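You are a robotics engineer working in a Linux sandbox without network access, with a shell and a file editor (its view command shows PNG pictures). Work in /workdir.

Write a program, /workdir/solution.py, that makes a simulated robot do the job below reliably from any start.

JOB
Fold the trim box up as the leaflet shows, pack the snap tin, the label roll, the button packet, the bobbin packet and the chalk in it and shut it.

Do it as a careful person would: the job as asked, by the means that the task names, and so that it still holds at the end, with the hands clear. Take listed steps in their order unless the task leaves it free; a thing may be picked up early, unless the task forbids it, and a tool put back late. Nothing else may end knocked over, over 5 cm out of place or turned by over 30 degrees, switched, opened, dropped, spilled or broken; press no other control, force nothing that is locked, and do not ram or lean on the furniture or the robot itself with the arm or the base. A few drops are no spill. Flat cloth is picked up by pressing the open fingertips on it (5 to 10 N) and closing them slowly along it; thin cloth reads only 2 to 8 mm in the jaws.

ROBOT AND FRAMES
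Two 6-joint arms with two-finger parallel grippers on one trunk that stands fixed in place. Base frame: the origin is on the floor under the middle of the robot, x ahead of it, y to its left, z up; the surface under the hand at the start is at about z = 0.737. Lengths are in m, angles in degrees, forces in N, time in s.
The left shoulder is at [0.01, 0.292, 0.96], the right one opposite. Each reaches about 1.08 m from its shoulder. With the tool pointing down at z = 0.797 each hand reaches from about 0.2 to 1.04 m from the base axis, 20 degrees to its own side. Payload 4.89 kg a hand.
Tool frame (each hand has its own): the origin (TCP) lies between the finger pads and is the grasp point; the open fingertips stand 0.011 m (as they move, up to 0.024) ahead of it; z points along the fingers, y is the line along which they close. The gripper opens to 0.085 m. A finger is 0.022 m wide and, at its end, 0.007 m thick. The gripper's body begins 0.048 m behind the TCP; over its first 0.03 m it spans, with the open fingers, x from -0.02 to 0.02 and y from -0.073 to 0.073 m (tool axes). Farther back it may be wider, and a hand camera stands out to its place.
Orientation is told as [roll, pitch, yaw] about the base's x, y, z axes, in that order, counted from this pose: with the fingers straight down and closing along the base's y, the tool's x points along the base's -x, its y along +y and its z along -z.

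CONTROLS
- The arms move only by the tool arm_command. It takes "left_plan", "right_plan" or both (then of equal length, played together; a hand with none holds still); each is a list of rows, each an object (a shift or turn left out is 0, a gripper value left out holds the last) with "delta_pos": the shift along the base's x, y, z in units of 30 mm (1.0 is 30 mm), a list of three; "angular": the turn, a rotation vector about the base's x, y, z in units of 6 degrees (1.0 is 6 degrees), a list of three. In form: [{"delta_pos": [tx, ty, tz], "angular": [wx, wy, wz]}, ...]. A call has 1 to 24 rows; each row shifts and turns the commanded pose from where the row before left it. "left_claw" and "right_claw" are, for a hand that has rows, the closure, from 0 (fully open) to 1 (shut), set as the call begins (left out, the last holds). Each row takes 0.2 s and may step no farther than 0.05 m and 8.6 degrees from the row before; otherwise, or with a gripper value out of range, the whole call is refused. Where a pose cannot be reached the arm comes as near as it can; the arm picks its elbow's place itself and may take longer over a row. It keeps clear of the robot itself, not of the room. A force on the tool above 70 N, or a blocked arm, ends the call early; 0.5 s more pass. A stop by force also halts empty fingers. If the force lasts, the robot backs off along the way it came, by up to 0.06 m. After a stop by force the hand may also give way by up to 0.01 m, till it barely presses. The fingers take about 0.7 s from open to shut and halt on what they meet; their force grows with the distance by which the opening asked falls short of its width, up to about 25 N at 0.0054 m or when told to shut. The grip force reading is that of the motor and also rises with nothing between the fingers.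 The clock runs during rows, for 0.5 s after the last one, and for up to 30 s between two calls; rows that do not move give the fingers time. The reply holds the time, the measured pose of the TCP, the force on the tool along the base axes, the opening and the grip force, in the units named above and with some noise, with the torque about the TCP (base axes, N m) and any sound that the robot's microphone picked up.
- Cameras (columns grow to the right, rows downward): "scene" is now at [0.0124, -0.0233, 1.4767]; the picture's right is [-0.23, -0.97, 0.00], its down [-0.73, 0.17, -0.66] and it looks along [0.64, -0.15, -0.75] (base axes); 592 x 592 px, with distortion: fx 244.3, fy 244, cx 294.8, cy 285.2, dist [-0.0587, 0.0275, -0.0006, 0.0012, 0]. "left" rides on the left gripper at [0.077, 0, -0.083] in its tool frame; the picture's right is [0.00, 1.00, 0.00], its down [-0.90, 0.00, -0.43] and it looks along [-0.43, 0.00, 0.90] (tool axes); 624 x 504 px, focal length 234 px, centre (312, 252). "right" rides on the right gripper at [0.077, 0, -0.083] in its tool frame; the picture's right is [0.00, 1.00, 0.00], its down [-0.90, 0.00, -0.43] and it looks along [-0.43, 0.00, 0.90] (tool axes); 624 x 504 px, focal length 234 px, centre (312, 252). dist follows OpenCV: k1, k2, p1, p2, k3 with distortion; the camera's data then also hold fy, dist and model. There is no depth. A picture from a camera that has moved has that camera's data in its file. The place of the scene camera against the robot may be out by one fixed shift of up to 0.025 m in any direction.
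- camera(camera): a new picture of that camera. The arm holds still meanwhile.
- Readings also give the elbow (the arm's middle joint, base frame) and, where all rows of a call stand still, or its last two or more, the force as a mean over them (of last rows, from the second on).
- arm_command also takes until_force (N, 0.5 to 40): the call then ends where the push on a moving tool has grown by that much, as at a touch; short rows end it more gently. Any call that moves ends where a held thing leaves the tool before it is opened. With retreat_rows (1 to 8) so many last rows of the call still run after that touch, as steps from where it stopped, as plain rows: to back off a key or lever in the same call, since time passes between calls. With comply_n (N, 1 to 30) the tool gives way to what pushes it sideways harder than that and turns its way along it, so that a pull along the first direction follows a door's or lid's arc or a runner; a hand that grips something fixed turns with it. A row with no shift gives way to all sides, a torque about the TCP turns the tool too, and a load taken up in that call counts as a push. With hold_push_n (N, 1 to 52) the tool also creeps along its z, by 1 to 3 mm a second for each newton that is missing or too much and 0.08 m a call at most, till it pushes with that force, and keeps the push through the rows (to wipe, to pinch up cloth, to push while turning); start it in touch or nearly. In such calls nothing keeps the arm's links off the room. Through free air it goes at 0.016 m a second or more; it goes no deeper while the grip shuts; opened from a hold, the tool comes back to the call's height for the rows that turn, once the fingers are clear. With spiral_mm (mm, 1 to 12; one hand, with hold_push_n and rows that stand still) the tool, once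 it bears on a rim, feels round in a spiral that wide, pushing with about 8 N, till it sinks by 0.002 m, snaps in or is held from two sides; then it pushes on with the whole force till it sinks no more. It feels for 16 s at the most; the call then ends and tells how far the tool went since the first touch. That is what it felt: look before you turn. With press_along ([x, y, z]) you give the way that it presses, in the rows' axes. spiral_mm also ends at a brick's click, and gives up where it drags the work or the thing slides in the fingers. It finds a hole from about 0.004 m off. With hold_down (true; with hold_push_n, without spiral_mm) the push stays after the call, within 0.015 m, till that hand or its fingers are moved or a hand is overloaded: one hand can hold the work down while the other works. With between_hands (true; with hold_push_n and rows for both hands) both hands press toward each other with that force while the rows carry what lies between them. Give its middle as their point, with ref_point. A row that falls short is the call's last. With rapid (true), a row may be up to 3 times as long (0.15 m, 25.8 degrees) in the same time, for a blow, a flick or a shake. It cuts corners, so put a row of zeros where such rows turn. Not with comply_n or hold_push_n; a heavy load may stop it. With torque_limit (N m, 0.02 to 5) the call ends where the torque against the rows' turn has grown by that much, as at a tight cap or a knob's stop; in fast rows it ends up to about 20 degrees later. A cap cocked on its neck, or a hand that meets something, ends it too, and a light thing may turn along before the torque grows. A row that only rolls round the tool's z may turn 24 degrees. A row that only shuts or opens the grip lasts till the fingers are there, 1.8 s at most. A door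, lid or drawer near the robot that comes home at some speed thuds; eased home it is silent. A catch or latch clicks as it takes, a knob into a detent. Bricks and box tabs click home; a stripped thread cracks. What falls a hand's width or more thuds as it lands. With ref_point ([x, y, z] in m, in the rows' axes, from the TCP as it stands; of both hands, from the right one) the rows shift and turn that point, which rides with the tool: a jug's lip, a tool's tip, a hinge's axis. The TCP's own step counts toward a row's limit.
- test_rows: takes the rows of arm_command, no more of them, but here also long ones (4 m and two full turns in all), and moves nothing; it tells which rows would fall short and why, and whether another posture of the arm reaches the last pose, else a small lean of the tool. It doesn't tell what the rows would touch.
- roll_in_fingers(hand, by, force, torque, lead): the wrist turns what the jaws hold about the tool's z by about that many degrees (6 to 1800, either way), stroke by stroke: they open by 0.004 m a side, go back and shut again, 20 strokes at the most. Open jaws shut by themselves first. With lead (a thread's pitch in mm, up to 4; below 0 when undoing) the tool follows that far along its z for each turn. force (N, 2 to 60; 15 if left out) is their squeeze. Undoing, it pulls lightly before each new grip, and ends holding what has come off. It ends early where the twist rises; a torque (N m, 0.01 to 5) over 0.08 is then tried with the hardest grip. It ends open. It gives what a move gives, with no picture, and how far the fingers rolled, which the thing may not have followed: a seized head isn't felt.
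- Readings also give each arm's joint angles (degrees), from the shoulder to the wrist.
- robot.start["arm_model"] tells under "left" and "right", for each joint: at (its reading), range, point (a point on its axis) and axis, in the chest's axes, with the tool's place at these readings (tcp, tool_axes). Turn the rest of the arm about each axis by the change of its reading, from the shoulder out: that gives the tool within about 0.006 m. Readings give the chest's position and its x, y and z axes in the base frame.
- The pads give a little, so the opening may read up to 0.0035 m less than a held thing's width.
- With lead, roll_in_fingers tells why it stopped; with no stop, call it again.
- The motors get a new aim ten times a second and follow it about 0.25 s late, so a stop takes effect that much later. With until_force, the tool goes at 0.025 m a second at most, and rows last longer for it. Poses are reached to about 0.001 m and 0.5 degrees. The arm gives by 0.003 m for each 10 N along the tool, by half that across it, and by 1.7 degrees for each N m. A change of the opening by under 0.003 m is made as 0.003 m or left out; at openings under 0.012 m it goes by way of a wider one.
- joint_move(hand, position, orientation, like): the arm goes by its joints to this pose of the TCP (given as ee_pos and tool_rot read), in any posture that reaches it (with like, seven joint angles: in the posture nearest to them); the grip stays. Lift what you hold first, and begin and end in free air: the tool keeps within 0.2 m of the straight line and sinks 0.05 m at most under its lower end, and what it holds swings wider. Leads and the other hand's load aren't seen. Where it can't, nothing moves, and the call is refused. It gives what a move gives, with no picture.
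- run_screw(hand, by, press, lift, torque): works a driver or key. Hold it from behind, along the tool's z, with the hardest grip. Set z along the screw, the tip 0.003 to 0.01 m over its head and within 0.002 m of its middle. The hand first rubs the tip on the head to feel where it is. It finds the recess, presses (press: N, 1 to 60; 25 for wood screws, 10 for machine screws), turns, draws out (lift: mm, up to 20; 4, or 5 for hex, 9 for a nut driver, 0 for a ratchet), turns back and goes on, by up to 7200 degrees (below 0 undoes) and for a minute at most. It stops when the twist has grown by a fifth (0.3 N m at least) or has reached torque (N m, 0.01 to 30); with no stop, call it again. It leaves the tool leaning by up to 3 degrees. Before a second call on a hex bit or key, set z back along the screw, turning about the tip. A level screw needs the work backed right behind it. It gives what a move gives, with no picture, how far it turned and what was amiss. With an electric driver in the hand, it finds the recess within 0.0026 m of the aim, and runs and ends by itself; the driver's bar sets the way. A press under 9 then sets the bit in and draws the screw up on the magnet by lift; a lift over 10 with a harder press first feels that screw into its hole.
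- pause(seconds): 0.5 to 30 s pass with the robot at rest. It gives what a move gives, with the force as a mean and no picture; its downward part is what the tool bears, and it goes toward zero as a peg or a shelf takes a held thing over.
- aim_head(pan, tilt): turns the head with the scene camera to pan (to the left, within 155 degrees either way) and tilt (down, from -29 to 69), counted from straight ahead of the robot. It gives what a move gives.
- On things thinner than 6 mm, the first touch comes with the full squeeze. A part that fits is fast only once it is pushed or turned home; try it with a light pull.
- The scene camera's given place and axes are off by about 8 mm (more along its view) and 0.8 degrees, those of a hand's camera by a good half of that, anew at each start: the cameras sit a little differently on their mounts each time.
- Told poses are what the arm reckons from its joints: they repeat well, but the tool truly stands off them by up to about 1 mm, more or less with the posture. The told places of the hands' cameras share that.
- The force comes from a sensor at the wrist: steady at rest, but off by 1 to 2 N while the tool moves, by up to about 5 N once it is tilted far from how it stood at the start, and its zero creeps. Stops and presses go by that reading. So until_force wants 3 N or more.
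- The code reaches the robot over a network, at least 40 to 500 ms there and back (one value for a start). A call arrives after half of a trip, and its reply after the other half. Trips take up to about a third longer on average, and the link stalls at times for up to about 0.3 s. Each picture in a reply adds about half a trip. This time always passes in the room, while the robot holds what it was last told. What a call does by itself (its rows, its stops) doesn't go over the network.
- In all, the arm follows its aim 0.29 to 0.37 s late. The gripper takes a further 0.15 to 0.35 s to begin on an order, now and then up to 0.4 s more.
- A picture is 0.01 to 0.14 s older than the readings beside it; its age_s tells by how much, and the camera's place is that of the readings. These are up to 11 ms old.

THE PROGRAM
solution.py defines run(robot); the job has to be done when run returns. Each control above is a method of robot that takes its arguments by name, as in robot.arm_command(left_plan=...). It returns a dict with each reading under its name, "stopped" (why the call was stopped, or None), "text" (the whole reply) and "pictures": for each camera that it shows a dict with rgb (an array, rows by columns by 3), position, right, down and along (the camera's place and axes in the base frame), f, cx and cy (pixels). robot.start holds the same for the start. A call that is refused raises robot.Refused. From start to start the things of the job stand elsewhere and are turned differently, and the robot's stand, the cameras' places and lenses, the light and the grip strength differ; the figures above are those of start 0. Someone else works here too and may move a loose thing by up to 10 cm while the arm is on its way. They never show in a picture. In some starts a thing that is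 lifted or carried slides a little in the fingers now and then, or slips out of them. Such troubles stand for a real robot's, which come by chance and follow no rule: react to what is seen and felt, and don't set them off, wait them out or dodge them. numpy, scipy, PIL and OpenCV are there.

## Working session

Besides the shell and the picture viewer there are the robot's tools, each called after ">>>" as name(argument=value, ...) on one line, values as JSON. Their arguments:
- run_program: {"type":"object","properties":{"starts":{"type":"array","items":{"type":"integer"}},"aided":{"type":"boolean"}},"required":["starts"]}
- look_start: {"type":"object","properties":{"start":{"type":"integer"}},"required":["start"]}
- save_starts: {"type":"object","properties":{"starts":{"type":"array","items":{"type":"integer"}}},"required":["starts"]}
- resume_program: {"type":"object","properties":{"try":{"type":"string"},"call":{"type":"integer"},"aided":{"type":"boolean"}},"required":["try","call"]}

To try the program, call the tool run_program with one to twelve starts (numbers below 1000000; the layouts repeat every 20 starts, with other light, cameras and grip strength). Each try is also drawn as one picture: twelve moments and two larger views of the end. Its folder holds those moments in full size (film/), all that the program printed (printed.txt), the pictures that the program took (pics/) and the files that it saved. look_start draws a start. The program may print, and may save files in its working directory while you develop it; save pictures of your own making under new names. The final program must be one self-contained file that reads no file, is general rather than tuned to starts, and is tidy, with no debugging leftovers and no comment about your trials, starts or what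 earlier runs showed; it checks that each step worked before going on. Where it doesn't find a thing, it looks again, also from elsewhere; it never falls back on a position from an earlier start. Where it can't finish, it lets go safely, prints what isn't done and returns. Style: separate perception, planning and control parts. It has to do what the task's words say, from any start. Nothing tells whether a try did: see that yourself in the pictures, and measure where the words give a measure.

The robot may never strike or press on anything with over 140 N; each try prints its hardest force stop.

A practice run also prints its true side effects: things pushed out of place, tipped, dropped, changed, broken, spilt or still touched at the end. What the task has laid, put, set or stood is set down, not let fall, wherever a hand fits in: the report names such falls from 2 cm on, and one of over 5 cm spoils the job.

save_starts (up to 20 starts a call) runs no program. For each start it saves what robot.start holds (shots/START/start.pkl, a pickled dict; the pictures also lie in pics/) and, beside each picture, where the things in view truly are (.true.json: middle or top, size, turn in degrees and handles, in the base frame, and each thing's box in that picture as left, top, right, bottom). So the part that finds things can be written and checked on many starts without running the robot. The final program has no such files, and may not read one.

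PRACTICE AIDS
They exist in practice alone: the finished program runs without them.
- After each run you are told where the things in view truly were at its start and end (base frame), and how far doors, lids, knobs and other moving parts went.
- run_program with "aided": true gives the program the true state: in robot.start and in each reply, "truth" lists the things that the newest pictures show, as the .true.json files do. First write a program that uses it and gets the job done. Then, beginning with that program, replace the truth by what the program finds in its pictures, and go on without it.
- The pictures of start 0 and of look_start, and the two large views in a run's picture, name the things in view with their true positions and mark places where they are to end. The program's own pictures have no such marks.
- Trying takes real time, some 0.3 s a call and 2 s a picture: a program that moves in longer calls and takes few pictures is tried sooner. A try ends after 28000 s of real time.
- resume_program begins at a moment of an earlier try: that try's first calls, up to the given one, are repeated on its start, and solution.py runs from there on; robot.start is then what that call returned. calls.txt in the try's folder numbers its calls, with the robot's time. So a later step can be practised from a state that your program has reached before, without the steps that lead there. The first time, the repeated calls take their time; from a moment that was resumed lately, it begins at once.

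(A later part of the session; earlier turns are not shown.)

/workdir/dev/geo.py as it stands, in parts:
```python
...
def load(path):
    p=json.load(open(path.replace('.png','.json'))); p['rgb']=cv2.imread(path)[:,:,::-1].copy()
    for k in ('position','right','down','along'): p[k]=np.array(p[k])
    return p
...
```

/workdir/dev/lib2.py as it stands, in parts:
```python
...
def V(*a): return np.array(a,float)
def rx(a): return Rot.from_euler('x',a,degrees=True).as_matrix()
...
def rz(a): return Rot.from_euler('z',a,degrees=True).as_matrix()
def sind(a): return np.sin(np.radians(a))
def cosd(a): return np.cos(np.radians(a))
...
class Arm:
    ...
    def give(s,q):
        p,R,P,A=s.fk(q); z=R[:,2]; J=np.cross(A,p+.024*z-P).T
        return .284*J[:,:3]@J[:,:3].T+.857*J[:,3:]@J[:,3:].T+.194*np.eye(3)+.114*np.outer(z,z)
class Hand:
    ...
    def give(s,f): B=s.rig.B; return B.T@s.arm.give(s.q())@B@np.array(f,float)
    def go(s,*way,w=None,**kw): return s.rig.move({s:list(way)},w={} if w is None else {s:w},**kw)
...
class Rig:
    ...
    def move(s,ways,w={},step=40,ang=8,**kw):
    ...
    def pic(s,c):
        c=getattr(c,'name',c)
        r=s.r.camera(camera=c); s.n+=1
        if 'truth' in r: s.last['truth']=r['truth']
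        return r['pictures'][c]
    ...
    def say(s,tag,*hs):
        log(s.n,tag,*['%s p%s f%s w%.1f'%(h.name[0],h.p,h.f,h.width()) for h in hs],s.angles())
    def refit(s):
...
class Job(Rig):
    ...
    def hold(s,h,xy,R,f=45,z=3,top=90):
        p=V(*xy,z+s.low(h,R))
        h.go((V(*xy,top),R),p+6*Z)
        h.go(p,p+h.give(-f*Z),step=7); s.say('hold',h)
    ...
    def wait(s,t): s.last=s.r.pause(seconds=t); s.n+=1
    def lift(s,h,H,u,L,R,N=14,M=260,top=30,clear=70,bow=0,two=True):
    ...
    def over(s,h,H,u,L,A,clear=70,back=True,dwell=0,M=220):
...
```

```bash
cd /workdir && cat dev/lib2.py && cat dev/e8.py && cat dev/e10.py
```

```text
import numpy as np, pickle, json, time
from scipy.spatial.transform import Rotation as Rot
np.set_printoptions(precision=1,suppress=True,linewidth=200)
LOG=open('log.txt','w')
def log(*a): print(*a,file=LOG,flush=True)
DOWN=np.diag([-1.,1,-1]); R0=DOWN
X,Y,Z=np.eye(3)
def V(*a): return np.array(a,float)
def rx(a): return Rot.from_euler('x',a,degrees=True).as_matrix()
def ry(a): return Rot.from_euler('y',a,degrees=True).as_matrix()
def rz(a): return Rot.from_euler('z',a,degrees=True).as_matrix()
def sind(a): return np.sin(np.radians(a))
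def cosd(a): return np.cos(np.radians(a))
def tipof(w): return np.sqrt(57.5**2-(w/2-5.5)**2)-33.0
class Arm:
    def __init__(s,model,chest):
        s.use=[i for i,a in enumerate(model['axis']) if np.any(a)]
        s.at=np.radians(model['at'])[s.use]; s.range=np.radians(model['range'])[s.use]
        s.point=np.array(model['point'])[s.use]+chest; s.axis=np.array(model['axis'])[s.use]; s.axis/=np.linalg.norm(s.axis,axis=1)[:,None]
        s.tcp=np.array(model['tcp'])+chest; s.R=np.array(model['tool_axes']).T
    def fk(s,q):
        R=np.eye(3); t=np.zeros(3); P=[];A=[]
        for Ri,p,a in zip(Rot.from_rotvec(s.axis*(q-s.at)[:,None]).as_matrix(),s.point,s.axis):
            P.append(R@p+t);A.append(R@a); t=t+R@(p-Ri@p); R=R@Ri
        return R@s.tcp+t,R@s.R,np.array(P),np.array(A)
    def ik(s,p,R,q):
        for i in range(40):
            p0,Ra,P,A=s.fk(q); e=np.r_[p-p0,.3*Rot.from_matrix(R@Ra.T).as_rotvec()]
            if np.linalg.norm(e)<1e-4: break
            J=np.r_[np.cross(A,p0-P).T,.3*A.T]; d=J.T@np.linalg.solve(J@J.T+1e-4*np.eye(6),e)
            q=np.clip(q+d/max(1,np.abs(d).max()/.4),s.range[:,0],s.range[:,1])
        return q,np.linalg.norm(e)
    def give(s,q):
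        p,R,P,A=s.fk(q); z=R[:,2]; J=np.cross(A,p+.024*z-P).T
        return .284*J[:,:3]@J[:,:3].T+.857*J[:,3:]@J[:,3:].T+.194*np.eye(3)+.114*np.outer(z,z)
class Hand:
    def __init__(s,rig,name):
        s.rig=rig; s.name=name; s.arm=Arm(rig.model[name],V(0,0,.96))
        s.w=s.width(); s.sync()
    def rd(s,k): return np.array(s.rig.last[s.name+'_'+k])
    def width(s): return float(s.rd('gripper_width'))*1000
    def raw(s): return s.rd('ee_pos')*1000,Rot.from_euler('xyz',s.rd('tool_rot'),degrees=True).as_matrix()@DOWN
    def sync(s): s.cmd=s.raw()
    def q(s): return np.radians(s.rd('joint angles'))[s.arm.use]
    def toB(s,p,R):
        g=s.rig; return g.B.T@(p+R[:,2]*tipof(s.w)-g.O),g.B.T@R@g.M
    def toW(s,p,R):
        g=s.rig; R=g.B@R@g.M; return g.O+g.B@p-R[:,2]*tipof(s.w),R
    @property
    def p(s): return s.toB(*s.raw())[0]
    @property
    def aim(s): return s.toB(*s.cmd)[0]
    @property
    def R(s): return s.toB(*s.cmd)[1]
    @property
    def f(s): return -s.rig.B.T@s.rd('wrist_force')
    def give(s,f): B=s.rig.B; return B.T@s.arm.give(s.q())@B@np.array(f,float)
    def go(s,*way,w=None,**kw): return s.rig.move({s:list(way)},w={} if w is None else {s:w},**kw)
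    def grip(s,w,n=4):
        s.w=w; return s.go(*[s.aim]*n,w=w)
class Rig:
    def __init__(s,robot,model):
        s.r=robot; s.last=robot.start; s.n=0; s.model=model
        s.frame((0,0),0,0)
        s.left,s.right=Hand(s,'left'),Hand(s,'right')
    def frame(s,c,yaw,z):
        s.O=V(c[0],c[1],z); m=1 if cosd(yaw)>0 else -1; s.m=m; s.yaw=yaw
        s.B=rz(yaw)@np.diag([m,1.,1]); s.M=np.diag([1.,m,1])
    def move(s,ways,w={},step=40,ang=8,**kw):
        for h in w: h.w=w[h]
        P={h:[h.cmd] for h in ways}; cur={h:(h.aim,h.R) for h in ways}
        for i in range(max(map(len,ways.values()))):
            n=1; seg={}
            for h,way in ways.items():
                g=way[min(i,len(way)-1)]; p,R=g if isinstance(g,tuple) else (g,cur[h][1]); p=np.array(p,float)
                rv=Rot.from_matrix(R@cur[h][1].T).as_rotvec(degrees=True)
                n=int(max(n,np.ceil(np.linalg.norm(p-cur[h][0])/step-1e-6),np.ceil(np.linalg.norm(rv)/ang-1e-6)))
                seg[h]=(cur[h],p,rv); cur[h]=(p,R)
            for h,((p0,Ra),p,rv) in seg.items():
                for k in range(1,n+1):
                    P[h].append(h.toW(p0+(p-p0)*k/n,Rot.from_rotvec(rv*k/n,degrees=True).as_matrix()@Ra))
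        N=len(next(iter(P.values())))-1
        g=[s.gap(*[(h,P[h][i] if h in P else h.raw()) for h in (s.left,s.right)]) for i in range(N+1)]
        if min(g)<12: log('   NEAR',s.n,'row',np.argmin(g),'of',N,'%.0f'%min(g))
        for a in range(0,N,24):
            arg={}
            for h in P:
                q=P[h][a:a+25]
                arg[h.name+'_plan']=[{'delta_pos':((v[0]-u[0])/30).tolist(),'angular':(Rot.from_matrix(v[1]@u[1].T).as_rotvec(degrees=True)/6).tolist()} for u,v in zip(q,q[1:])]
                if h in w and a==0: arg[h.name+'_claw']=float(np.clip(1-w[h]/85,0,1))
                h.cmd=q[-1]
            s.last=s.r.arm_command(**arg,**kw); s.n+=1
            extra={k:v for k,v in s.last.items() if not k.startswith(('left','right','chest','head','truth','pictures','text','time_s','stop'))}
            if extra: log('   extra',s.n,extra)
            if s.last['stopped']:
                log('   STOP',s.n,s.last['stopped'][:200])
                for h in P: h.sync()
                return False
        return True
    # ---- aids
    def gap(s,*hands):
        S=[]
        for h,(p,R) in hands:
            t=tipof(h.w); y=h.w/2
            L=[(x,sg*(y+4),t-d,6) for sg in(-1,1) for x in(-6,6) for d in (5,15)]+[(0,sg*a,d,r) for sg in(-1,1) for a,d,r in((y+10,t-30,13),(y+16,t-48,18),(y*.6+32,-45,19),(y*.3+46,-64,19))]
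            L+=[(0,0,-d,39) for d in (80,100,120,140,170,200)]+[(0,0,-240,45),(0,0,-265,42),(78,0,-95,21),(55,0,-115,12),(-40,0,-100,21),(-40,0,-115,21)]
            L=np.array(L,float); C=np.c_[p+L[:,:3]@R.T,L[:,3]]
            q,err=h.arm.ik(p/1000,R,h.q()); _,_,J,_=h.arm.fk(q); J=J*1000
            if err>.003: log('   UNREACH',s.n,h.name,'%.3f'%err,np.degrees(q))
            for a,b,r,n in ((J[3],J[4],44,4),(J[2],J[3],45,8),(J[4],p-242*R[:,2],42,3)): C=np.r_[C,np.c_[np.linspace(a,b,n),np.full(n,r)]]
            S.append(C)
        return (np.linalg.norm(S[0][:,None,:3]-S[1][None,:,:3],axis=2)-S[0][:,3:]-S[1][:,3]).min()
    def T(s): return {t['name']:t for t in s.last.get('truth',[])}
    def pic(s,c):
        c=getattr(c,'name',c)
        r=s.r.camera(camera=c); s.n+=1
        if 'truth' in r: s.last['truth']=r['truth']
        return r['pictures'][c]
    def angles(s):
        T=s.T(); o=''
        for n,t in T.items():
            if 'moves' in t and abs(t['now'])>=0.5: o+=' %s=%g'%(''.join(w[0] for w in n.split()[2:]),t['now'])
        if 'trim box' in T:
            b=T['trim box']; o+=' box%s y%g t%g'%(s.B.T@(np.array(b['centre'])*1000-s.O),b['yaw'],b['tilt'])
        return o
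    def say(s,tag,*hs):
        log(s.n,tag,*['%s p%s f%s w%.1f'%(h.name[0],h.p,h.f,h.width()) for h in hs],s.angles())
    def refit(s):
        T=s.T(); b=T['trim box']; c=np.array(b['centre']); yaw=b['yaw']
        piv={'left side':(-91.5,0),'right side':(91.5,0),'front wall':(0,-86.5),'back wall':(0,86.5)}
        if abs(T.get('trim box back wall',{'now':9})['now'])<2:
            piv['lid']=(0,134.5)
            if abs(T.get('trim box lid',{'now':9})['now'])<2: piv.update({'lid flap':(0,297.6),'left lid wing':(-87,216.4),'right lid wing':(87,216.4)})
        A=[(0,0)];Bq=[c[:2]*1000]
        for n,p in piv.items():
            if 'trim box '+n in T: A.append(p);Bq.append(np.array(T['trim box '+n]['pivot'][:2])*1000)
        A=np.array(A,float);Bq=np.array(Bq)
        if len(A)>2:
            a=(A-A.mean(0))@[1,1j];q=(Bq-Bq.mean(0))@[1,1j]
            yaw=float(np.clip(yaw+np.degrees(np.angle((q*a.conj()).sum()*np.exp(-1j*np.radians(yaw)))),yaw-.5,yaw+.5))
        c2=(Bq-A@rz(yaw)[:2,:2].T).mean(0)
        s.frame(c2,yaw,s.O[2] or (b['foot_top_z'][0]+b['foot_top_z'][1]+c[2])*1000/3-1.5); log('frame %.1f %.1f %.2f z %.1f'%(c2[0],c2[1],yaw,s.O[2]))
        s.F,s.K=(s.right,s.left) if s.m>0 else (s.left,s.right)
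MODEL={'left': {'at': [17.85, 11.66, 0.0, 98.06, 109.7, 90.01, 17.86], 'range': [[-170.0, 170.0], [-95.0, 112.0], [0.0, 0.0], [2.0, 164.0], [-66.0, 273.0], [-170.0, 170.0], [-175.0, 175.0]], 'point': [[0.06, 0.42, 0.0], [0.0177, 0.2886, 0.0], [0.0177, 0.2886, 0.0], [0.1396, 0.387, 0.4162], [0.4908, 0.2739, 0.284], [0.4519, 0.153, 0.284], [0.5471, 0.1224, 0.184]], 'axis': [[0.0, 0.0, -1.0], [0.3066, 0.9518, 0.0], [0.0, 0.0, 0.0], [0.3066, 0.9518, 0.0], [-0.3066, -0.9518, 0.0], [0.9518, -0.3066, -0.0003], [0.0003, -0.0002, 1.0]], 'slides': [False, False, False, False, False, False, False], 'tcp': [0.547, 0.1224, 0.0419], 'tool_axes': [[-1.0, 0.0, 0.0003], [0.0, 1.0, 0.0002], [-0.0003, 0.0002, -1.0]]}, 'right': {'at': [-4.79, -4.46, 0.0, 106.72, 102.26, 89.99, -4.79], 'range': [[-170.0, 170.0], [-95.0, 112.0], [0.0, 0.0], [2.0, 164.0], [-66.0, 273.0], [-170.0, 170.0], [-175.0, 175.0]], 'point': [[0.06, -0.42, 0.0], [0.0715, -0.2825, 0.0], [0.0715, -0.2825, 0.0], [0.0276, -0.4103, 0.4237], [0.4094, -0.4423, 0.3405], [0.42, -0.3157, 0.3405], [0.5196, -0.3241, 0.2405]], 'axis': [[0.0, 0.0, 1.0], [0.0836, 0.9965, 0.0], [0.0, 0.0, 0.0], [0.0836, 0.9965, 0.0], [-0.0836, -0.9965, 0.0], [-0.9965, 0.0836, -0.0001], [0.0001, 0.0001, -1.0]], 'slides': [False, False, False, False, False, False, False], 'tcp': [0.5196, -0.3241, 0.0984], 'tool_axes': [[-1.0, 0.0001, -0.0001], [0.0001, 1.0, 0.0001], [0.0001, 0.0001, -1.0]]}}
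class Job(Rig):
    def __init__(s,robot):
        Rig.__init__(s,robot,robot.start.get('arm_model',MODEL))
    def low(s,h,R): return abs(R[2,0])*11+abs(R[2,1])*(7+h.w/2)
    def hold(s,h,xy,R,f=45,z=3,top=90):
        p=V(*xy,z+s.low(h,R))
        h.go((V(*xy,top),R),p+6*Z)
        h.go(p,p+h.give(-f*Z),step=7); s.say('hold',h)
    def unhold(s,h,z=90):
        p=h.p
        if not h.go(p+3*Z,V(p[0],p[1],z),step=30): h.go(V(p[0],p[1],z))
    def wait(s,t): s.last=s.r.pause(seconds=t); s.n+=1
    def lift(s,h,H,u,L,R,N=14,M=260,top=30,clear=70,bow=0,two=True):
        H=V(*H,0);u=V(*u,0)
        R=Rot.from_rotvec(3.5*np.cross(u,Z),degrees=True).as_matrix()@R
        o=-42.5*R[:,1]*np.sign(R[:,1]@u); s.o=o
        P=lambda d,z:H-u*d+Z*z-o
        h.go((P(L+5,clear),R),P(L+5,6),w=85); f0=h.f
        h.go(P(L+5,0),P(L+5,0)+h.give(-6*Z),step=6); z0=(h.p+o)[2]
        e=L
        def A(a,n,t=None,lap=0):
            t=min(a/15,1)*M/L if t is None else t
            r=L*cosd(bow*a)
            return P(e-L+r*cosd(a),z0+max(0,r*sind(a)-lap))+h.give((n*cosd(a)+t*sind(a))*u+(t*cosd(a)-n*sind(a))*Z)
        for k in range(4):
            h.go(P(e+4,z0),A(0,0,-2),A(0,N,-2),step=5); e=(H-h.p-o)@u; s.say('edge %.1f'%e,h)
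            if (h.f-f0)@u<N*.6: continue
            h.go(*[A(a,N) for a in np.linspace(0,top,14)]); s.say('stage1',h)
            good=np.linalg.norm(h.f-f0)>M/L*.7
            back=[P(e+4,(h.p+o)[2]-5),P(e+4,z0+2)]
            if good and not two: h.go(back[0]); return True
            if good:
                h.go(*back,A(10,0,0,7),*[A(a,N*n,lap=7) for a,n in ((11,.4),(20,.4),(30,.3),(40,.1),(50,0)) if L*sind(a)<45]); s.say('stage2',h)
                return True
            h.go(*back)
        raise SystemExit
    def over(s,h,H,u,L,A,clear=70,back=True,dwell=0,M=220):
        H=V(*H,0);u=V(*u,0)
        P=lambda d,z:H-u*d+Z*z-s.o
        C=lambda a,r,t=0:P(r*cosd(a)+1.5*sind(a),1.5+r*sind(a)-1.5*cosd(a))+h.give(t*(sind(a)*u+cosd(a)*Z))
        r=L-9
        way=[P(L*.3,r)]+[C(a,r,220/r) for a in range(90,A,15)]+[C(A,r,M/r)]
        h.go(*way,step=12); s.say('over',h)
        if dwell: s.wait(dwell); s.say('held',h)
        if back: h.go(*[C(a,r) for a in range(A-20,89,-20)],C(90,r)-3*u,P(L*.5,r),P(L*.5,clear),step=20); s.say('rest')
    def ear(s,h,sx,sy,A=150,dwell=2,r=38):
        R=rx(-30*sy)@R0
        def P(e,z=13):
            o=1.5+11*abs(cosd(e))+6*abs(sind(e))
            return V(sx*(93-r*sind(e)+o*cosd(e)),sy*(83+r*cosd(e)+o*sind(e)),z)
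        h.go((P(-15,75),R),P(-15))
        h.go(*[P(e) for e in np.linspace(0,A,9)],*[P(A)]*dwell); s.say('ear',h)
        h.go(*[P(e) for e in np.linspace(A,55,5)[1:]],P(55,75)); s.say('ear rest')
def run(robot):
    b=Job(robot); b.pic('scene'); b.refit(); F,K=b.F,b.K
    RK=rx(-30)@rz(-90)@R0; RF=rz(90)@R0
    b.move({K:[(V(0,120,170),RK)],F:[(V(-100,-80,170),RF)]},w={K:0})
    b.hold(K,(0,45),RK)
    b.pic(F)
    for sg in (-1,1):
        b.refit()
        if b.lift(F,(sg*91.5,-30),(-sg,0),48,RF,N=14): b.over(F,(sg*91.5,-30),(-sg,0),48,144,dwell=8,M=380)
    F.go(V(130,-120,90),w=0); b.refit()
    for sg in (1,-1): b.ear(F,sg,-1)
    F.go((V(0,-150,100),R0)); b.pic(F); b.say('end',F,K)
    b.refit()
    b.lift(F,(0,-86.5),(0,1),99.5,R0,N=9,top=26,clear=85,) 
def run(robot):
    b=Job(robot); b.frame((625,-130),-2,749.4); b.pic('right'); b.refit(); F,K=b.F,b.K
    RF=rz(90)@R0
    F.go(V(130,-120,90),w=0); b.refit()
    for sg in (1,-1): b.ear(F,sg,-1,A=115,dwell=0)
    F.go((V(0,-150,100),R0)); b.pic(F); b.refit()
    b.lift(F,(0,-86.5),(0,1),99.5,R0,N=9,top=32,clear=40,bow=.36,two=False)
    F.go(V(0,-205,60),(V(0,-205,30),RF),V(0,-205,1.2),w=0,ang=8); b.say('ready',F)
    def C(th,ps,r,lap=0,f=(0,0)):
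        return V(0,-86.5-48*cosd(th)-r*cosd(ps)-1.5*sind(ps)-11,max(1.2,1.5+48*sind(th)+r*sind(ps)-1.5*cosd(ps)-lap))+F.give((0,*f))
    F.go(C(1,3,51.5,5,(7,0)),C(1,3,51.5,5,(7,0)),C(7,18,51.5,4,(8,0)),C(12,32,51.5,4,(11,-2)),C(10,50,51,4,(9,-3)),step=6); b.say('A1',F)
    F.go(C(6,70,50,4,(6,-3)),C(4,90,43,0,(6,-3)),step=8); b.say('A2',F)
    for th,ps in ((25,110),(45,130),(65,148),(78,160),(82,170),(80,177),(74,178),(78,178),(84,180)):
        F.go(C(th,ps,42,0,(3*sind(ps),5*cosd(ps))),step=8); b.say('B %d %d'%(th,ps),F)
    b.pic(F)
    y=F.aim[1]
    for z in (45,38,28,18):
        F.go(V(0,y,z),step=5); b.say('down',F)
        if F.f[2]<-35: return
    b.pic(F)
    for y in (-62,-66,-69,-72):
        F.go(V(0,y,16),step=5); b.say('in',F)
    b.pic(F)
    F.go(V(0,-58,16)); b.say('off',F); b.pic(F)
```

View /workdir/pics/leaf.png

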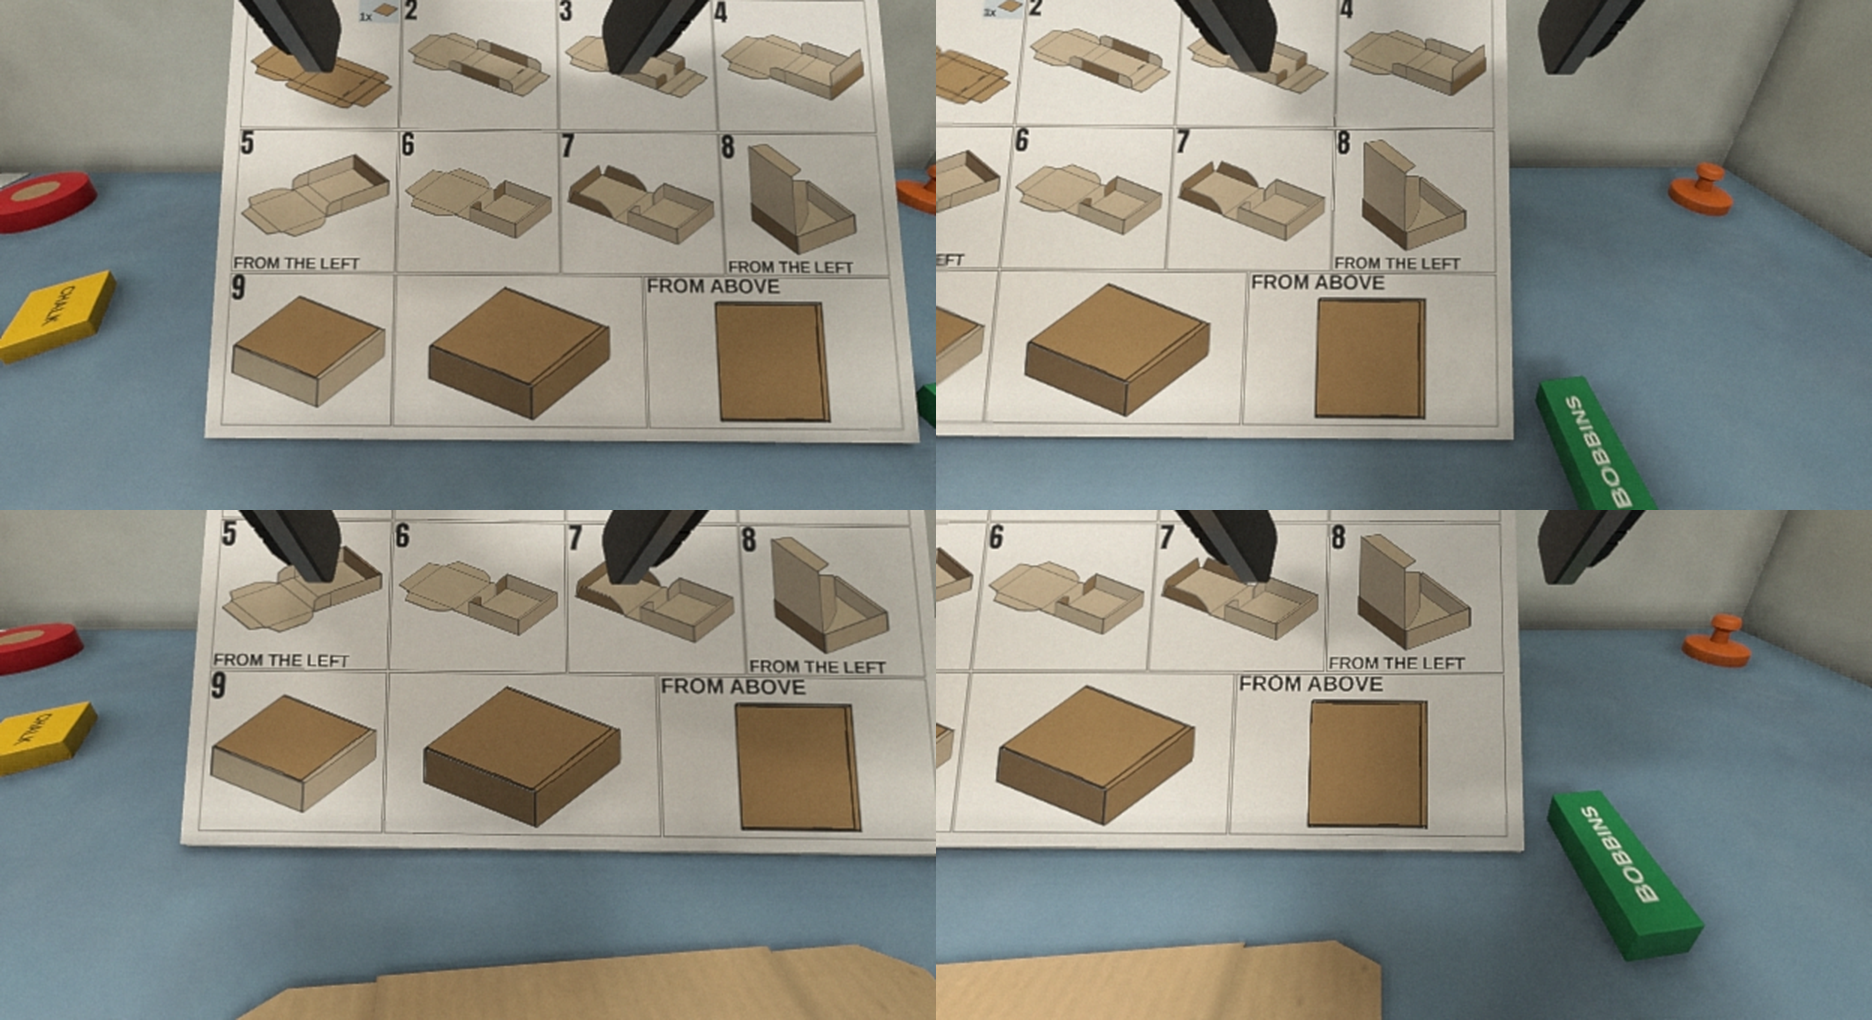

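```bash
cd /workdir && python3 -c "
import json
d=json.load(open('shots/19/pics/000_scene.true.json'))
L=d if isinstance(d,list) else d.get('things',d)
for t in L: print(t)
"; cat runs/024_start19/log.txt | cut -c1-190; echo; cat runs/025_start19/log.txt | cut -c1-190; ls runs/024_start19 runs/024_start19/pics
```

```text
{'name': 'trim box', 'centre': [0.625, -0.13, 0.751], 'size': [0.183, 0.173, 0.003], 'yaw': -2.0, 'tilt': 0, 'foot_top_z': [0.75, 0.753], 'box': [289, 302, 345, 345]}
{'name': 'snap tin', 'centre': [0.608, -0.37, 0.759], 'size': [0.052, 0.052, 0.019], 'yaw': 141.0, 'tilt': 0, 'foot_top_z': [0.75, 0.769], 'box': [377, 313, 394, 328]}
{'name': 'trim box inside', 'top': [0.625, -0.128, 0.753], 'size': [0.156, 0.136], 'yaw': -2.0}
{'name': 'label roll', 'centre': [0.634, 0.273, 0.76], 'size': [0.05, 0.05, 0.02], 'yaw': 129.0, 'tilt': 0, 'foot_top_z': [0.75, 0.77], 'box': [187, 318, 204, 333]}
{'name': 'button packet', 'centre': [0.475, -0.363, 0.76], 'size': [0.06, 0.042, 0.02], 'yaw': -119.0, 'tilt': 0, 'foot_top_z': [0.75, 0.77], 'box': [385, 343, 408, 364]}
{'name': 'bobbin packet', 'centre': [0.776, -0.394, 0.76], 'size': [0.07, 0.03, 0.021], 'yaw': 1.0, 'tilt': 0, 'foot_top_z': [0.75, 0.771], 'box': [371, 278, 385, 295]}
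{'name': 'chalk', 'centre': [0.928, 0.217, 0.758], 'size': [0.055, 0.048, 0.017], 'yaw': -156.0, 'tilt': 0, 'foot_top_z': [0.75, 0.767]}
{'name': 'trim box left lid wing', 'centre': [0.527, 0.093, 0.751], 'handles': [[0.513, 0.104, 0.751]], 'moves': 'turns', 'axis': [0.03, 1.0, 0.0], 'pivot': [0.545, 0.089, 0.751], 'now': 0.0, 'shut_open': [90.0, 0.0], 'box': [225, 344, 273, 357]}
{'name': 'trim box lid', 'centre': [0.632, 0.086, 0.751], 'moves': 'turns', 'axis': [1.0, -0.03, 0.0], 'pivot': [0.629, 0.005, 0.751], 'now': 0.0, 'shut_open': [90.0, 0.0], 'box': [223, 305, 275, 347]}
{'name': 'trim box lid flap', 'centre': [0.635, 0.187, 0.751], 'handles': [[0.636, 0.199, 0.751]], 'moves': 'turns', 'axis': [1.0, -0.03, 0.0], 'pivot': [0.635, 0.168, 0.751], 'now': 0.0, 'shut_open': [90.0, 0.0], 'box': [212, 307, 230, 345]}
{'name': 'trim box left back ear', 'centre': [0.513, -0.016, 0.751], 'handles': [[0.524, 0.004, 0.751]], 'moves': 'turns', 'axis': [1.0, -0.03, 0.0], 'pivot': [0.512, -0.043, 0.751], 'now': 0.0, 'shut_open': [90.0, 0.0], 'box': [273, 346, 291, 359]}
{'name': 'trim box back wall', 'centre': [0.629, -0.019, 0.751], 'moves': 'turns', 'axis': [1.0, -0.03, 0.0], 'pivot': [0.628, -0.043, 0.751], 'now': -0.0, 'shut_open': [90.0, 0.0], 'box': [274, 303, 290, 346]}
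{'name': 'trim box right lid wing', 'centre': [0.738, 0.086, 0.751], 'handles': [[0.751, 0.097, 0.751]], 'moves': 'turns', 'axis': [-0.03, -1.0, 0.0], 'pivot': [0.719, 0.084, 0.751], 'now': 0.0, 'shut_open': [90.0, 0.0], 'box': [233, 297, 273, 306]}
{'name': 'trim box left front ear', 'centre': [0.506, -0.239, 0.751], 'handles': [[0.515, -0.262, 0.751]], 'moves': 'turns', 'axis': [-1.0, 0.03, 0.0], 'pivot': [0.506, -0.209, 0.751], 'now': -0.0, 'shut_open': [90.0, 0.0], 'box': [344, 344, 364, 356]}
{'name': 'trim box inner wall', 'centre': [0.62, -0.295, 0.751], 'handles': [[0.62, -0.311, 0.751]], 'moves': 'turns', 'axis': [-1.0, 0.03, 0.0], 'pivot': [0.621, -0.271, 0.751], 'now': 0.0, 'shut_open': [90.0, 0.0], 'box': [351, 302, 376, 343]}
{'name': 'trim box wall top', 'centre': [0.621, -0.268, 0.751], 'moves': 'turns', 'axis': [-1.0, 0.03, 0.0], 'pivot': [0.621, -0.264, 0.751], 'now': -0.0, 'shut_open': [90.0, 0.0], 'box': [349, 302, 361, 343]}
frame 624.6 -129.8 -1.77 z 749.4
4 edge 100.3 r p[  -0.1 -144.4    2.5] f[ 0.3 10.5 -3.7] w85.6  rfe=76 lfe=75.9 rbe=-0.5 ls=79.6 rs=78.5 box[ 0.4 -0.2  1.6] y-2 t0
5 stage1 r p[  -0.2 -131.7   45. ] f[-0.2  7.2 -1.5] w85.6  iw=12.8 wt=13.8 fw=12.6 rfe=76 lfe=75.9 rbe=-0.5 ls=79.6 rs=78.5 box[ 0.4 -0.2  1.6] y-2 t0
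7 ready r p[  -0.1 -204.7    1.9] f[-0.1 -0.5 -0.3] w0.0  fw=0.7 rbe=-0.5 ls=79.6 rs=78.5 rfe=76 lfe=75.9 box[ 0.4 -0.2  1.6] y-2 t0
8 A1 r p[  -0.2 -178.9   44.2] f[ 0.5  6.8 -2.6] w0.0  iw=14.8 wt=34.9 fw=3.3 rbe=-0.5 ls=79.6 rs=78.5 rfe=76 lfe=75.9 box[0.4 0.8 1.6] y-2 t0
9 A2 r p[   0.2 -146.8   46.4] f[-0.   3.5 -1.4] w0.0  iw=11.9 wt=69.9 fw=8.9 rfe=76 lfe=75.9 rbe=-0.5 ls=79.6 rs=78.5 box[0.4 0.8 1.6] y-2 t0
10 B 25 110 r p[   0.2 -128.7   60.3] f[-1.1  2.8  0.5] w0.0  iw=9.8 wt=73 fw=28 rfe=76 lfe=75.9 rbe=-0.5 ls=79.6 rs=78.5 box[0.4 0.8 1.6] y-2 t0
11 B 45 130 r p[   0.3 -105.7   67. ] f[-0.7  2.8 -0.8] w0.0  iw=9.2 wt=75.1 fw=47.9 rfe=76.6 lfe=77.1 rbe=-0.5 ls=78.6 rs=78.1 box[0.4 0.8 1.6] y-2 t0
12 B 65 148 r p[ -0.2 -82.7  66.7] f[-1.1  2.2 -1.6] w0.0  iw=8.7 wt=74.4 fw=67.9 rfe=87.3 lfe=86.8 rbe=-0.5 ls=77 rs=76.5 box[0.4 0.8 1.6] y-2 t0
13 B 80 160 r p[ -0.1 -68.1  62.6] f[-1.2  1.5 -3. ] w0.0  iw=8.6 wt=72.7 fw=81.6 lfe=104.9 rfe=105.6 rbe=-0.5 ls=78.4 rs=78 box[0.4 0.8 1.6] y-2 t0
14 B 86 170 r p[ -0.  -59.9  57.8] f[ 1.5 -0.7 -6.8] w0.0  iw=8.9 wt=72.5 fw=89.5 rfe=117 lfe=116.2 rbe=-0.5 ls=81.7 rs=81.5 box[0.4 0.8 1.6] y-2 t0
16 flat r p[  0.1 -59.   51.9] f[-0.2 -1.4 -9.9] w0.0  iw=10 wt=80.5 fw=89.7 lfe=114.8 rfe=115.8 rbe=-0.5 ls=87.3 rs=87.3 box[0.4 0.8 1.6] y-2 t0
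17 down r p[ -0.2 -59.   50.4] f[  3.4  -1.9 -15.9] w0.0  iw=6.7 wt=86.3 fw=89.4 lfe=114.6 rfe=115.7 rbe=-0.5 ls=89.3 rs=89.3 box[0.4 0.8 1.6] y-2 t0
18 down r p[  0.  -58.8  49.2] f[  6.   -1.6 -27.1] w0.0  iw=5.9 wt=90.6 fw=89.5 lfe=113.8 rfe=114.9 rbe=-0.5 ls=91.6 rs=91.6 box[0.4 0.8 1.6] y-2 t0
20 down r p[  0.1 -58.9  48.8] f[ 12.1  -0.3 -49.8] w0.0  iw=4.8 wt=91.6 fw=89.5 lfe=113.8 rfe=114.7 rbe=-0.5 ls=91.6 rs=91.7 box[0.4 0.8 1.6] y-2 t0
   STOP 21 stopped in row 2 (right hand): the force on the tool passed its limit at 74 N (the readings are from after the stop); the commanded pose is now the measured one
21 down r p[  1.7 -58.9  49.6] f[ 2.1 -0.4 -7.9] w0.0  iw=3.7 wt=91.9 fw=88.8 lfe=109.8 rfe=111.4 rbe=-0.5 ls=90.8 rs=91 box[1.4 0.8 1.6] y-2 t0
   STOP 23 stopped in row 7 (right hand): the force on the tool passed its limit at 79 N (the readings are from after the stop); the commanded pose is now the measured one
23 in r p[  2.4 -59.2  49.3] f[ 2.   0.7 -6.3] w0.0  iw=3.7 wt=93 fw=88 lfe=105 rfe=107.5 rbe=-0.5 ls=90.7 rs=90.9 box[2.4 0.9 1.6] y-2 t0
   STOP 24 stopped in row 7 (right hand): the force on the tool passed its limit at 78 N (the readings are from after the stop); the commanded pose is now the measured one
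24 in r p[  2.8 -59.4  48.7] f[ 2.1  0.9 -6. ] w0.0  iw=4.4 wt=94.4 fw=87.5 lfe=100.8 rfe=104.2 rbe=-0.5 ls=90.9 rs=91.2 box[2.4 0.9 1.6] y-2 t0
   STOP 25 stopped in row 7 (right hand): the force on the tool passed its limit at 76 N (the readings are from after the stop); the commanded pose is now the measured one
25 in r p[  3.2 -61.3  48.3] f[ 1.8 -0.  -5.9] w0.0  iw=6.4 wt=95.6 fw=86 lfe=93.6 rfe=100.3 rbe=-0.5 ls=90.5 rs=91.4 box[ 3.4 -0.1  1.6] y-2 t0
   STOP 26 stopped in row 7 (right hand): the force on the tool passed its limit at 76 N (the readings are from after the stop); the commanded pose is now the measured one
26 in r p[  3.5 -62.   48.4] f[ 1.8 -0.6 -6.8] w0.0  iw=7.1 wt=95.1 fw=85.7 lfe=89.6 rfe=97.6 ls=89.9 rbe=-0.5 rs=91 box[ 3.4 -0.1  1.6] y-2 t0
   STOP 28 stopped in row 1 (right hand): the force on the tool passed its limit at 73 N (the readings are from after the stop); the commanded pose is now the measured one
28 off r p[  4.3 -60.7  47.5] f[ 2.8 -1.2 -6.4] w0.0  iw=7.1 wt=95.7 fw=86.7 lfe=89.5 rfe=96.4 ls=89.7 rbe=-0.5 rs=91.1 box[ 4.4 -0.1  1.6] y-2 t0

frame 624.5 -129.7 -1.83 z 749.4
frame 624.5 -129.7 -1.83 z 749.4
4 ear r p[ 54.2 -77.6  13.8] f[ 1.5  1.4 -1.3] w0.0  rfe=112.3 rs=82.4 rbe=-0.5 ls=82.5 box[-0.4 -0.3  1.6] y-2 t0
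5 ear rest  rfe=55.9 rbe=-0.5 ls=82.5 rs=80.6 box[-0.4 -0.3  1.6] y-2 t0
7 ear r p[-53.4 -77.4  13.6] f[ 1.1  1.3 -0.8] w0.0  lfe=111.4 ls=82.6 rbe=-0.5 rs=80.6 box[-0.4 -0.3  1.6] y-2 t0
8 ear rest  lfe=55.1 rbe=-0.5 ls=81 rs=80.6 box[ 0.6 -0.2  1.6] y-2 t0
frame 624.6 -129.8 -1.77 z 749.4
13 edge 100.1 r p[   0.7 -144.2    2.3] f[ 0.4 11.  -3.8] w85.6  rfe=55.9 lfe=55.1 rbe=-0.5 ls=81 box[ 0.4 -0.2  1.6] y-2 t0
14 stage1 r p[   0.  -123.7   53.3] f[-0.1 -0.2  0.1] w85.1  fw=1 rfe=55.9 lfe=55.1 rbe=-0.5 ls=81 box[ 0.4 -0.2  1.6] y-2 t0
16 edge 100.0 r p[   0.2 -144.1    2.5] f[-0.7  7.8 -3. ] w85.6  fw=1 rfe=55.9 lfe=55.1 rbe=-0.5 ls=81 box[ 0.4 -0.2  1.6] y-2 t0
17 stage1 r p[  -0.1 -126.5   53.9] f[-0.8  6.6 -1.8] w85.6  iw=12.8 wt=14.2 fw=19.1 rfe=56.3 lfe=55.7 rbe=-0.5 ls=79.3 box[0.4 0.8 1.6] y-2 t0
19 ready r p[  -0.4 -205.1    1.8] f[-0.3 -0.5 -0.3] w0.0  wt=-0.8 fw=2.6 rbe=-0.5 ls=78.2 rs=78.5 rfe=55.9 box[0.4 0.8 1.6] y-2 t0
20 A1 r p[   0.5 -178.8   44.4] f[ 0.2  6.8 -3.1] w0.0  iw=15.5 wt=30.2 fw=7.7 rbe=-0.5 ls=78.2 rs=78.5 rfe=55.9 box[0.4 0.8 1.6] y-2 t0
21 A2 r p[   0.  -146.3   46.9] f[-0.3  2.5 -1.3] w0.0  iw=14.5 wt=57.8 fw=17.4 rfe=55.9 lfe=55.1 rbe=-0.5 ls=78.2 box[0.4 0.8 1.6] y-2 t0
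22 B 25 110 r p[   0.2 -128.9   61.1] f[-0.8  3.6 -0.2] w0.0  iw=11.7 wt=58.6 fw=36.9 rfe=61.7 lfe=61.1 rbe=-0.5 ls=68.8 box[0.4 0.8 1.6] y-2 t0
23 B 45 130 r p[   0.3 -106.6   67.8] f[-0.7  2.8 -1.3] w0.0  iw=11.1 wt=60.3 fw=56.5 rfe=74.1 lfe=73.9 rbe=-0.5 ls=67.9 box[0.4 0.8 1.6] y-2 t0
24 B 65 148 r p[  0.3 -83.4  67.9] f[ 0.5  2.3 -3. ] w0.0  iw=10.6 wt=58.3 fw=76.9 rfe=95.1 lfe=95.2 rbe=-0.5 ls=68 box[0.4 0.8 1.6] y-2 t0
25 B 78 160 r p[  0.4 -69.1  63.7] f[-0.   1.1 -5.1] w0.0  iw=10.6 wt=57.2 fw=89.8 rfe=114.1 lfe=114.2 rbe=-0.5 ls=71.4 box[0.4 0.8 1.6] y-2 t0
26 B 82 170 r p[  0.5 -62.6  59.9] f[ 0.1 -1.1 -8.5] w0.0  iw=10.6 wt=57.8 fw=96 rfe=124.4 lfe=124.6 rbe=-0.5 ls=75.3 box[0.4 0.8 1.6] y-2 t0
27 B 80 177 r p[  0.7 -62.   58.1] f[  4.2  -3.2 -18.2] w0.0  iw=12.3 wt=58.6 fw=96.3 rfe=126.2 lfe=126.3 rbe=-0.5 ls=76.6 box[0.4 0.8 1.6] y-2 t0
28 B 74 178 r p[  0.7 -67.9  52.4] f[  1.9  -2.1 -11. ] w0.0  iw=12.5 wt=78.2 fw=88.6 rfe=111.7 lfe=111.4 rbe=-0.5 ls=86.5 box[0.4 0.8 1.6] y-2 t0
29 B 78 178 r p[  0.6 -65.8  51.9] f[-0.5  0.6 -7.2] w0.0  iw=9.8 wt=79.3 fw=91.1 rfe=113.5 lfe=113.1 rbe=-0.5 ls=87.4 box[0.4 0.8 1.6] y-2 t0
30 B 84 180 r p[  1.2 -62.6  51.9] f[ 0.3  5.  -9.5] w0.0  iw=9.6 wt=79.5 fw=91.3 rfe=111.7 lfe=110.3 rbe=-0.5 ls=87.6 box[0.4 0.8 1.6] y-2 t0
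32 down r p[  1.2 -62.3  51.4] f[  2.5   4.8 -16.1] w0.0  iw=9.6 wt=79.9 fw=91.4 rfe=111.7 lfe=110.4 rbe=-0.5 ls=87.8 box[0.4 0.8 1.6] y-2 t0
33 down r p[  1.2 -62.3  50.9] f[  6.3   5.2 -30.1] w0.0  iw=7.8 wt=82.5 fw=91.4 rfe=112 lfe=110.7 rbe=-0.5 ls=88.4 box[0.4 0.8 1.6] y-2 t0
34 down r p[  1.2 -62.2  49.3] f[ 10.9   5.9 -49.1] w0.0  wt=91.4 fw=91.4 rfe=112.9 lfe=111.6 rbe=-0.5 ls=90.6 box[0.4 0.8 1.6] y-2 t0
runs/024_start19:
calls.txt
film
film.png
log.txt
pics
printed.txt
solution.py

runs/024_start19/pics:
049_right.json
049_right.png
067_right.json
067_right.png
071_right.json
071_right.png
075_right.json
075_right.png
081_right.json
081_right.png
083_right.json
083_right.png
```

View /workdir/pics/rect.png

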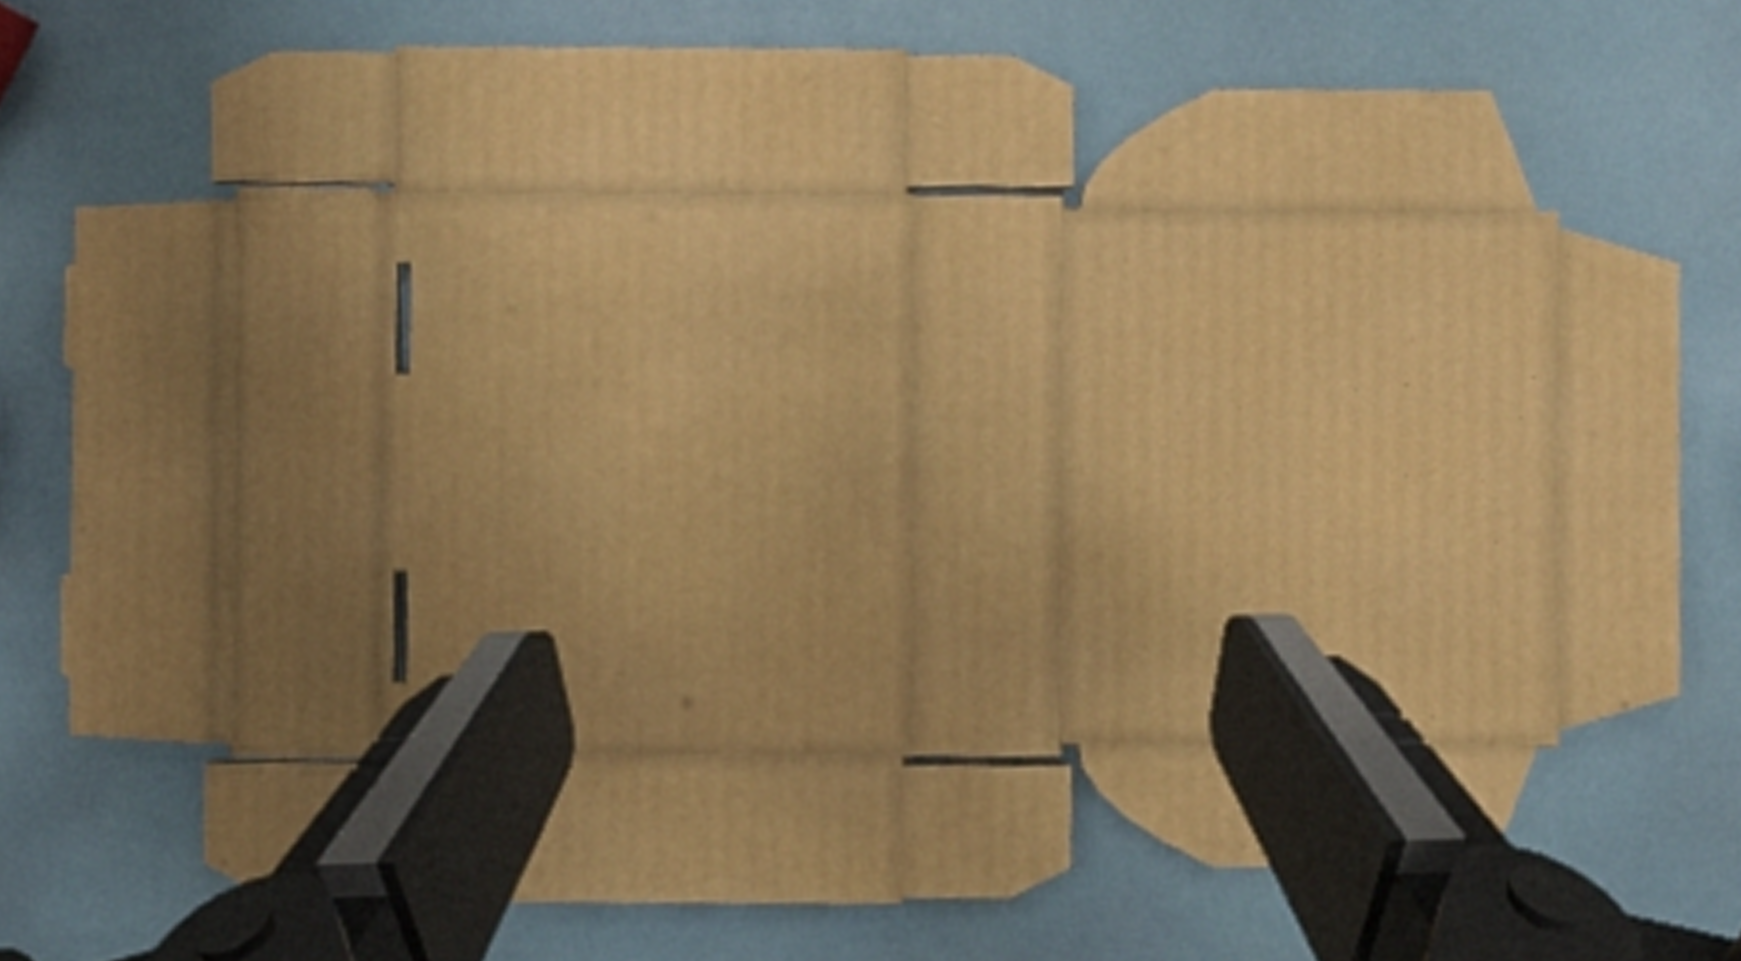

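```bash
cd /workdir && cat > dev/e11.py <<'EOF'
def run(robot):
    b=Job(robot); b.pic('scene'); b.refit(); F,K=b.F,b.K
    RK=rx(-30)@rz(-90)@R0; RF=rz(90)@R0
    b.move({K:[(V(0,120,170),RK)],F:[(V(-100,-80,170),RF)]},w={K:0})
    b.hold(K,(0,45),RK)
    b.pic(F)
    for sg in (-1,1):
        b.refit()
        b.lift(F,(sg*91.5,-30),(-sg,0),48,RF,N=14)
        if sg<0: b.over(F,(sg*91.5,-30),(-sg,0),48,156,dwell=10,M=420)
        else:
            b.over(F,(sg*91.5,-30),(-sg,0),48,125)
            C=lambda a,r=40,t=0:V(sg*(91.5+r*cosd(a)+1.5*sind(a)+np.interp(a,(90,130),(13,7))),-30,1.5+r*sind(a)-1.5*cosd(a))+F.give(t*V(-sg*sind(a),0,cosd(a)))
            F.go((V(sg*135,-30,70),RF),V(sg*135,-30,38),w=0,step=15)
            F.go(C(90),C(110),C(130,t=5),C(145,t=8),step=10); b.say('a',F)
            F.go(C(153,t=10)); b.say('a',F); b.wait(10); b.say('held',F)
            F.go(C(130),C(100),C(80),C(80)+40*Z,step=15); b.pic(F); b.say('rest',F)
    F.go(V(130,-120,90),w=0); b.refit()
EOF
cat dev/lib2.py dev/e11.py > solution.py
```

```text
(no output)
```

>>> run_program(starts=[19], aided=true)

```text
start 19: the program ran to its end; ended at 78 s after 32 calls; force stops 0; side effects: kit box is still touched; picture: runs/026_start19/film.png
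truly, at the start (base frame, m): trim box middle [0.625, -0.13, 0.751], turned -2.0 degrees; snap tin middle [0.608, -0.37, 0.759], turned 141.0 degrees; trim box inside top [0.625, -0.128, 0.753], turned -2.0 degrees; label roll middle [0.634, 0.273, 0.76], turned 129.0 degrees; button packet middle [0.475, -0.363, 0.76], turned -119.0 degrees; bobbin packet middle [0.776, -0.394, 0.76], turned 1.0 degrees; chalk middle [0.928, 0.217, 0.758], turned -156.0 degrees; trim box left lid wing middle [0.527, 0.093, 0.751], turned to 0.0 degrees (shut 90.0, open 0.0); trim box lid middle [0.632, 0.086, 0.751], turned to 0.0 degrees (shut 90.0, open 0.0); trim box lid flap middle [0.635, 0.187, 0.751], turned to 0.0 degrees (shut 90.0, open 0.0); trim box left back ear middle [0.513, -0.016, 0.751], turned to 0.0 degrees (shut 90.0, open 0.0); trim box back wall middle [0.629, -0.019, 0.751], turned to -0.0 degrees (shut 90.0, open 0.0); trim box right lid wing middle [0.738, 0.086, 0.751], turned to 0.0 degrees (shut 90.0, open 0.0); trim box left front ear middle [0.506, -0.239, 0.751], turned to -0.0 degrees (shut 90.0, open 0.0); trim box inner wall middle [0.62, -0.295, 0.751], turned to 0.0 degrees (shut 90.0, open 0.0); trim box wall top middle [0.621, -0.268, 0.751], turned to -0.0 degrees (shut 90.0, open 0.0)
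truly, at the end (base frame, m): trim box middle [0.625, -0.13, 0.751], turned -2.0 degrees; snap tin middle [0.608, -0.37, 0.759], turned 141.0 degrees; trim box inside top [0.625, -0.128, 0.753], turned -2.0 degrees; label roll middle [0.634, 0.273, 0.76], turned 129.0 degrees; button packet middle [0.475, -0.363, 0.76], turned -119.0 degrees; bobbin packet middle [0.776, -0.394, 0.76], turned 1.0 degrees; chalk middle [0.928, 0.217, 0.758], turned -156.0 degrees; trim box back wall middle [0.628, -0.019, 0.751], turned to 0.0 degrees (shut 90.0, open 0.0); trim box right front ear middle [0.721, -0.244, 0.775], turned to -15.1 degrees (shut 90.0, open 0.0); trim box left side middle [0.533, -0.127, 0.775], turned to 89.5 degrees (shut 90.0, open 0.0); trim box right side middle [0.717, -0.132, 0.775], turned to 87.7 degrees (shut 90.0, open 0.0); trim box right back ear middle [0.727, -0.023, 0.775], turned to -15.1 degrees (shut 90.0, open 0.0); trim box left back ear middle [0.526, -0.018, 0.775], turned to -22.7 degrees (shut 90.0, open 0.0); trim box lid middle [0.631, 0.087, 0.751], turned to -0.0 degrees (shut 90.0, open 0.0); trim box front wall middle [0.621, -0.24, 0.751], turned to -0.0 degrees (shut 90.0, open 0.0); trim box wall top middle [0.621, -0.268, 0.751], turned to -0.0 degrees (shut 90.0, open 0.0)
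truly, parts that move: trim box left lid wing turns from 90 (shut) to 0 (open) degrees: 0 at the start, 0 to 0 on the way, 0 at the end; trim box lid turns from 90 (shut) to 0 (open) degrees: 0 at the start, 0 to 0 on the way, -0 at the end; trim box lid flap turns from 90 (shut) to 0 (open) degrees: 0 at the start, 0 to 0 on the way, 0 at the end; trim box left back ear turns from 90 (shut) to 0 (open) degrees: 0 at the start, -46 to 0 on the way, -22.7 at the end; trim box back wall turns from 90 (shut) to 0 (open) degrees: -0 at the start, -0 to -0 on the way, 0 at the end; trim box right lid wing turns from 90 (shut) to 0 (open) degrees: 0 at the start, 0 to 0 on the way, 0 at the end; trim box left front ear turns from 90 (shut) to 0 (open) degrees: -0 at the start, -46.1 to -0 on the way, -22.7 at the end; trim box inner wall turns from 90 (shut) to 0 (open) degrees: 0 at the start, 0 to 0 on the way, -0 at the end
```

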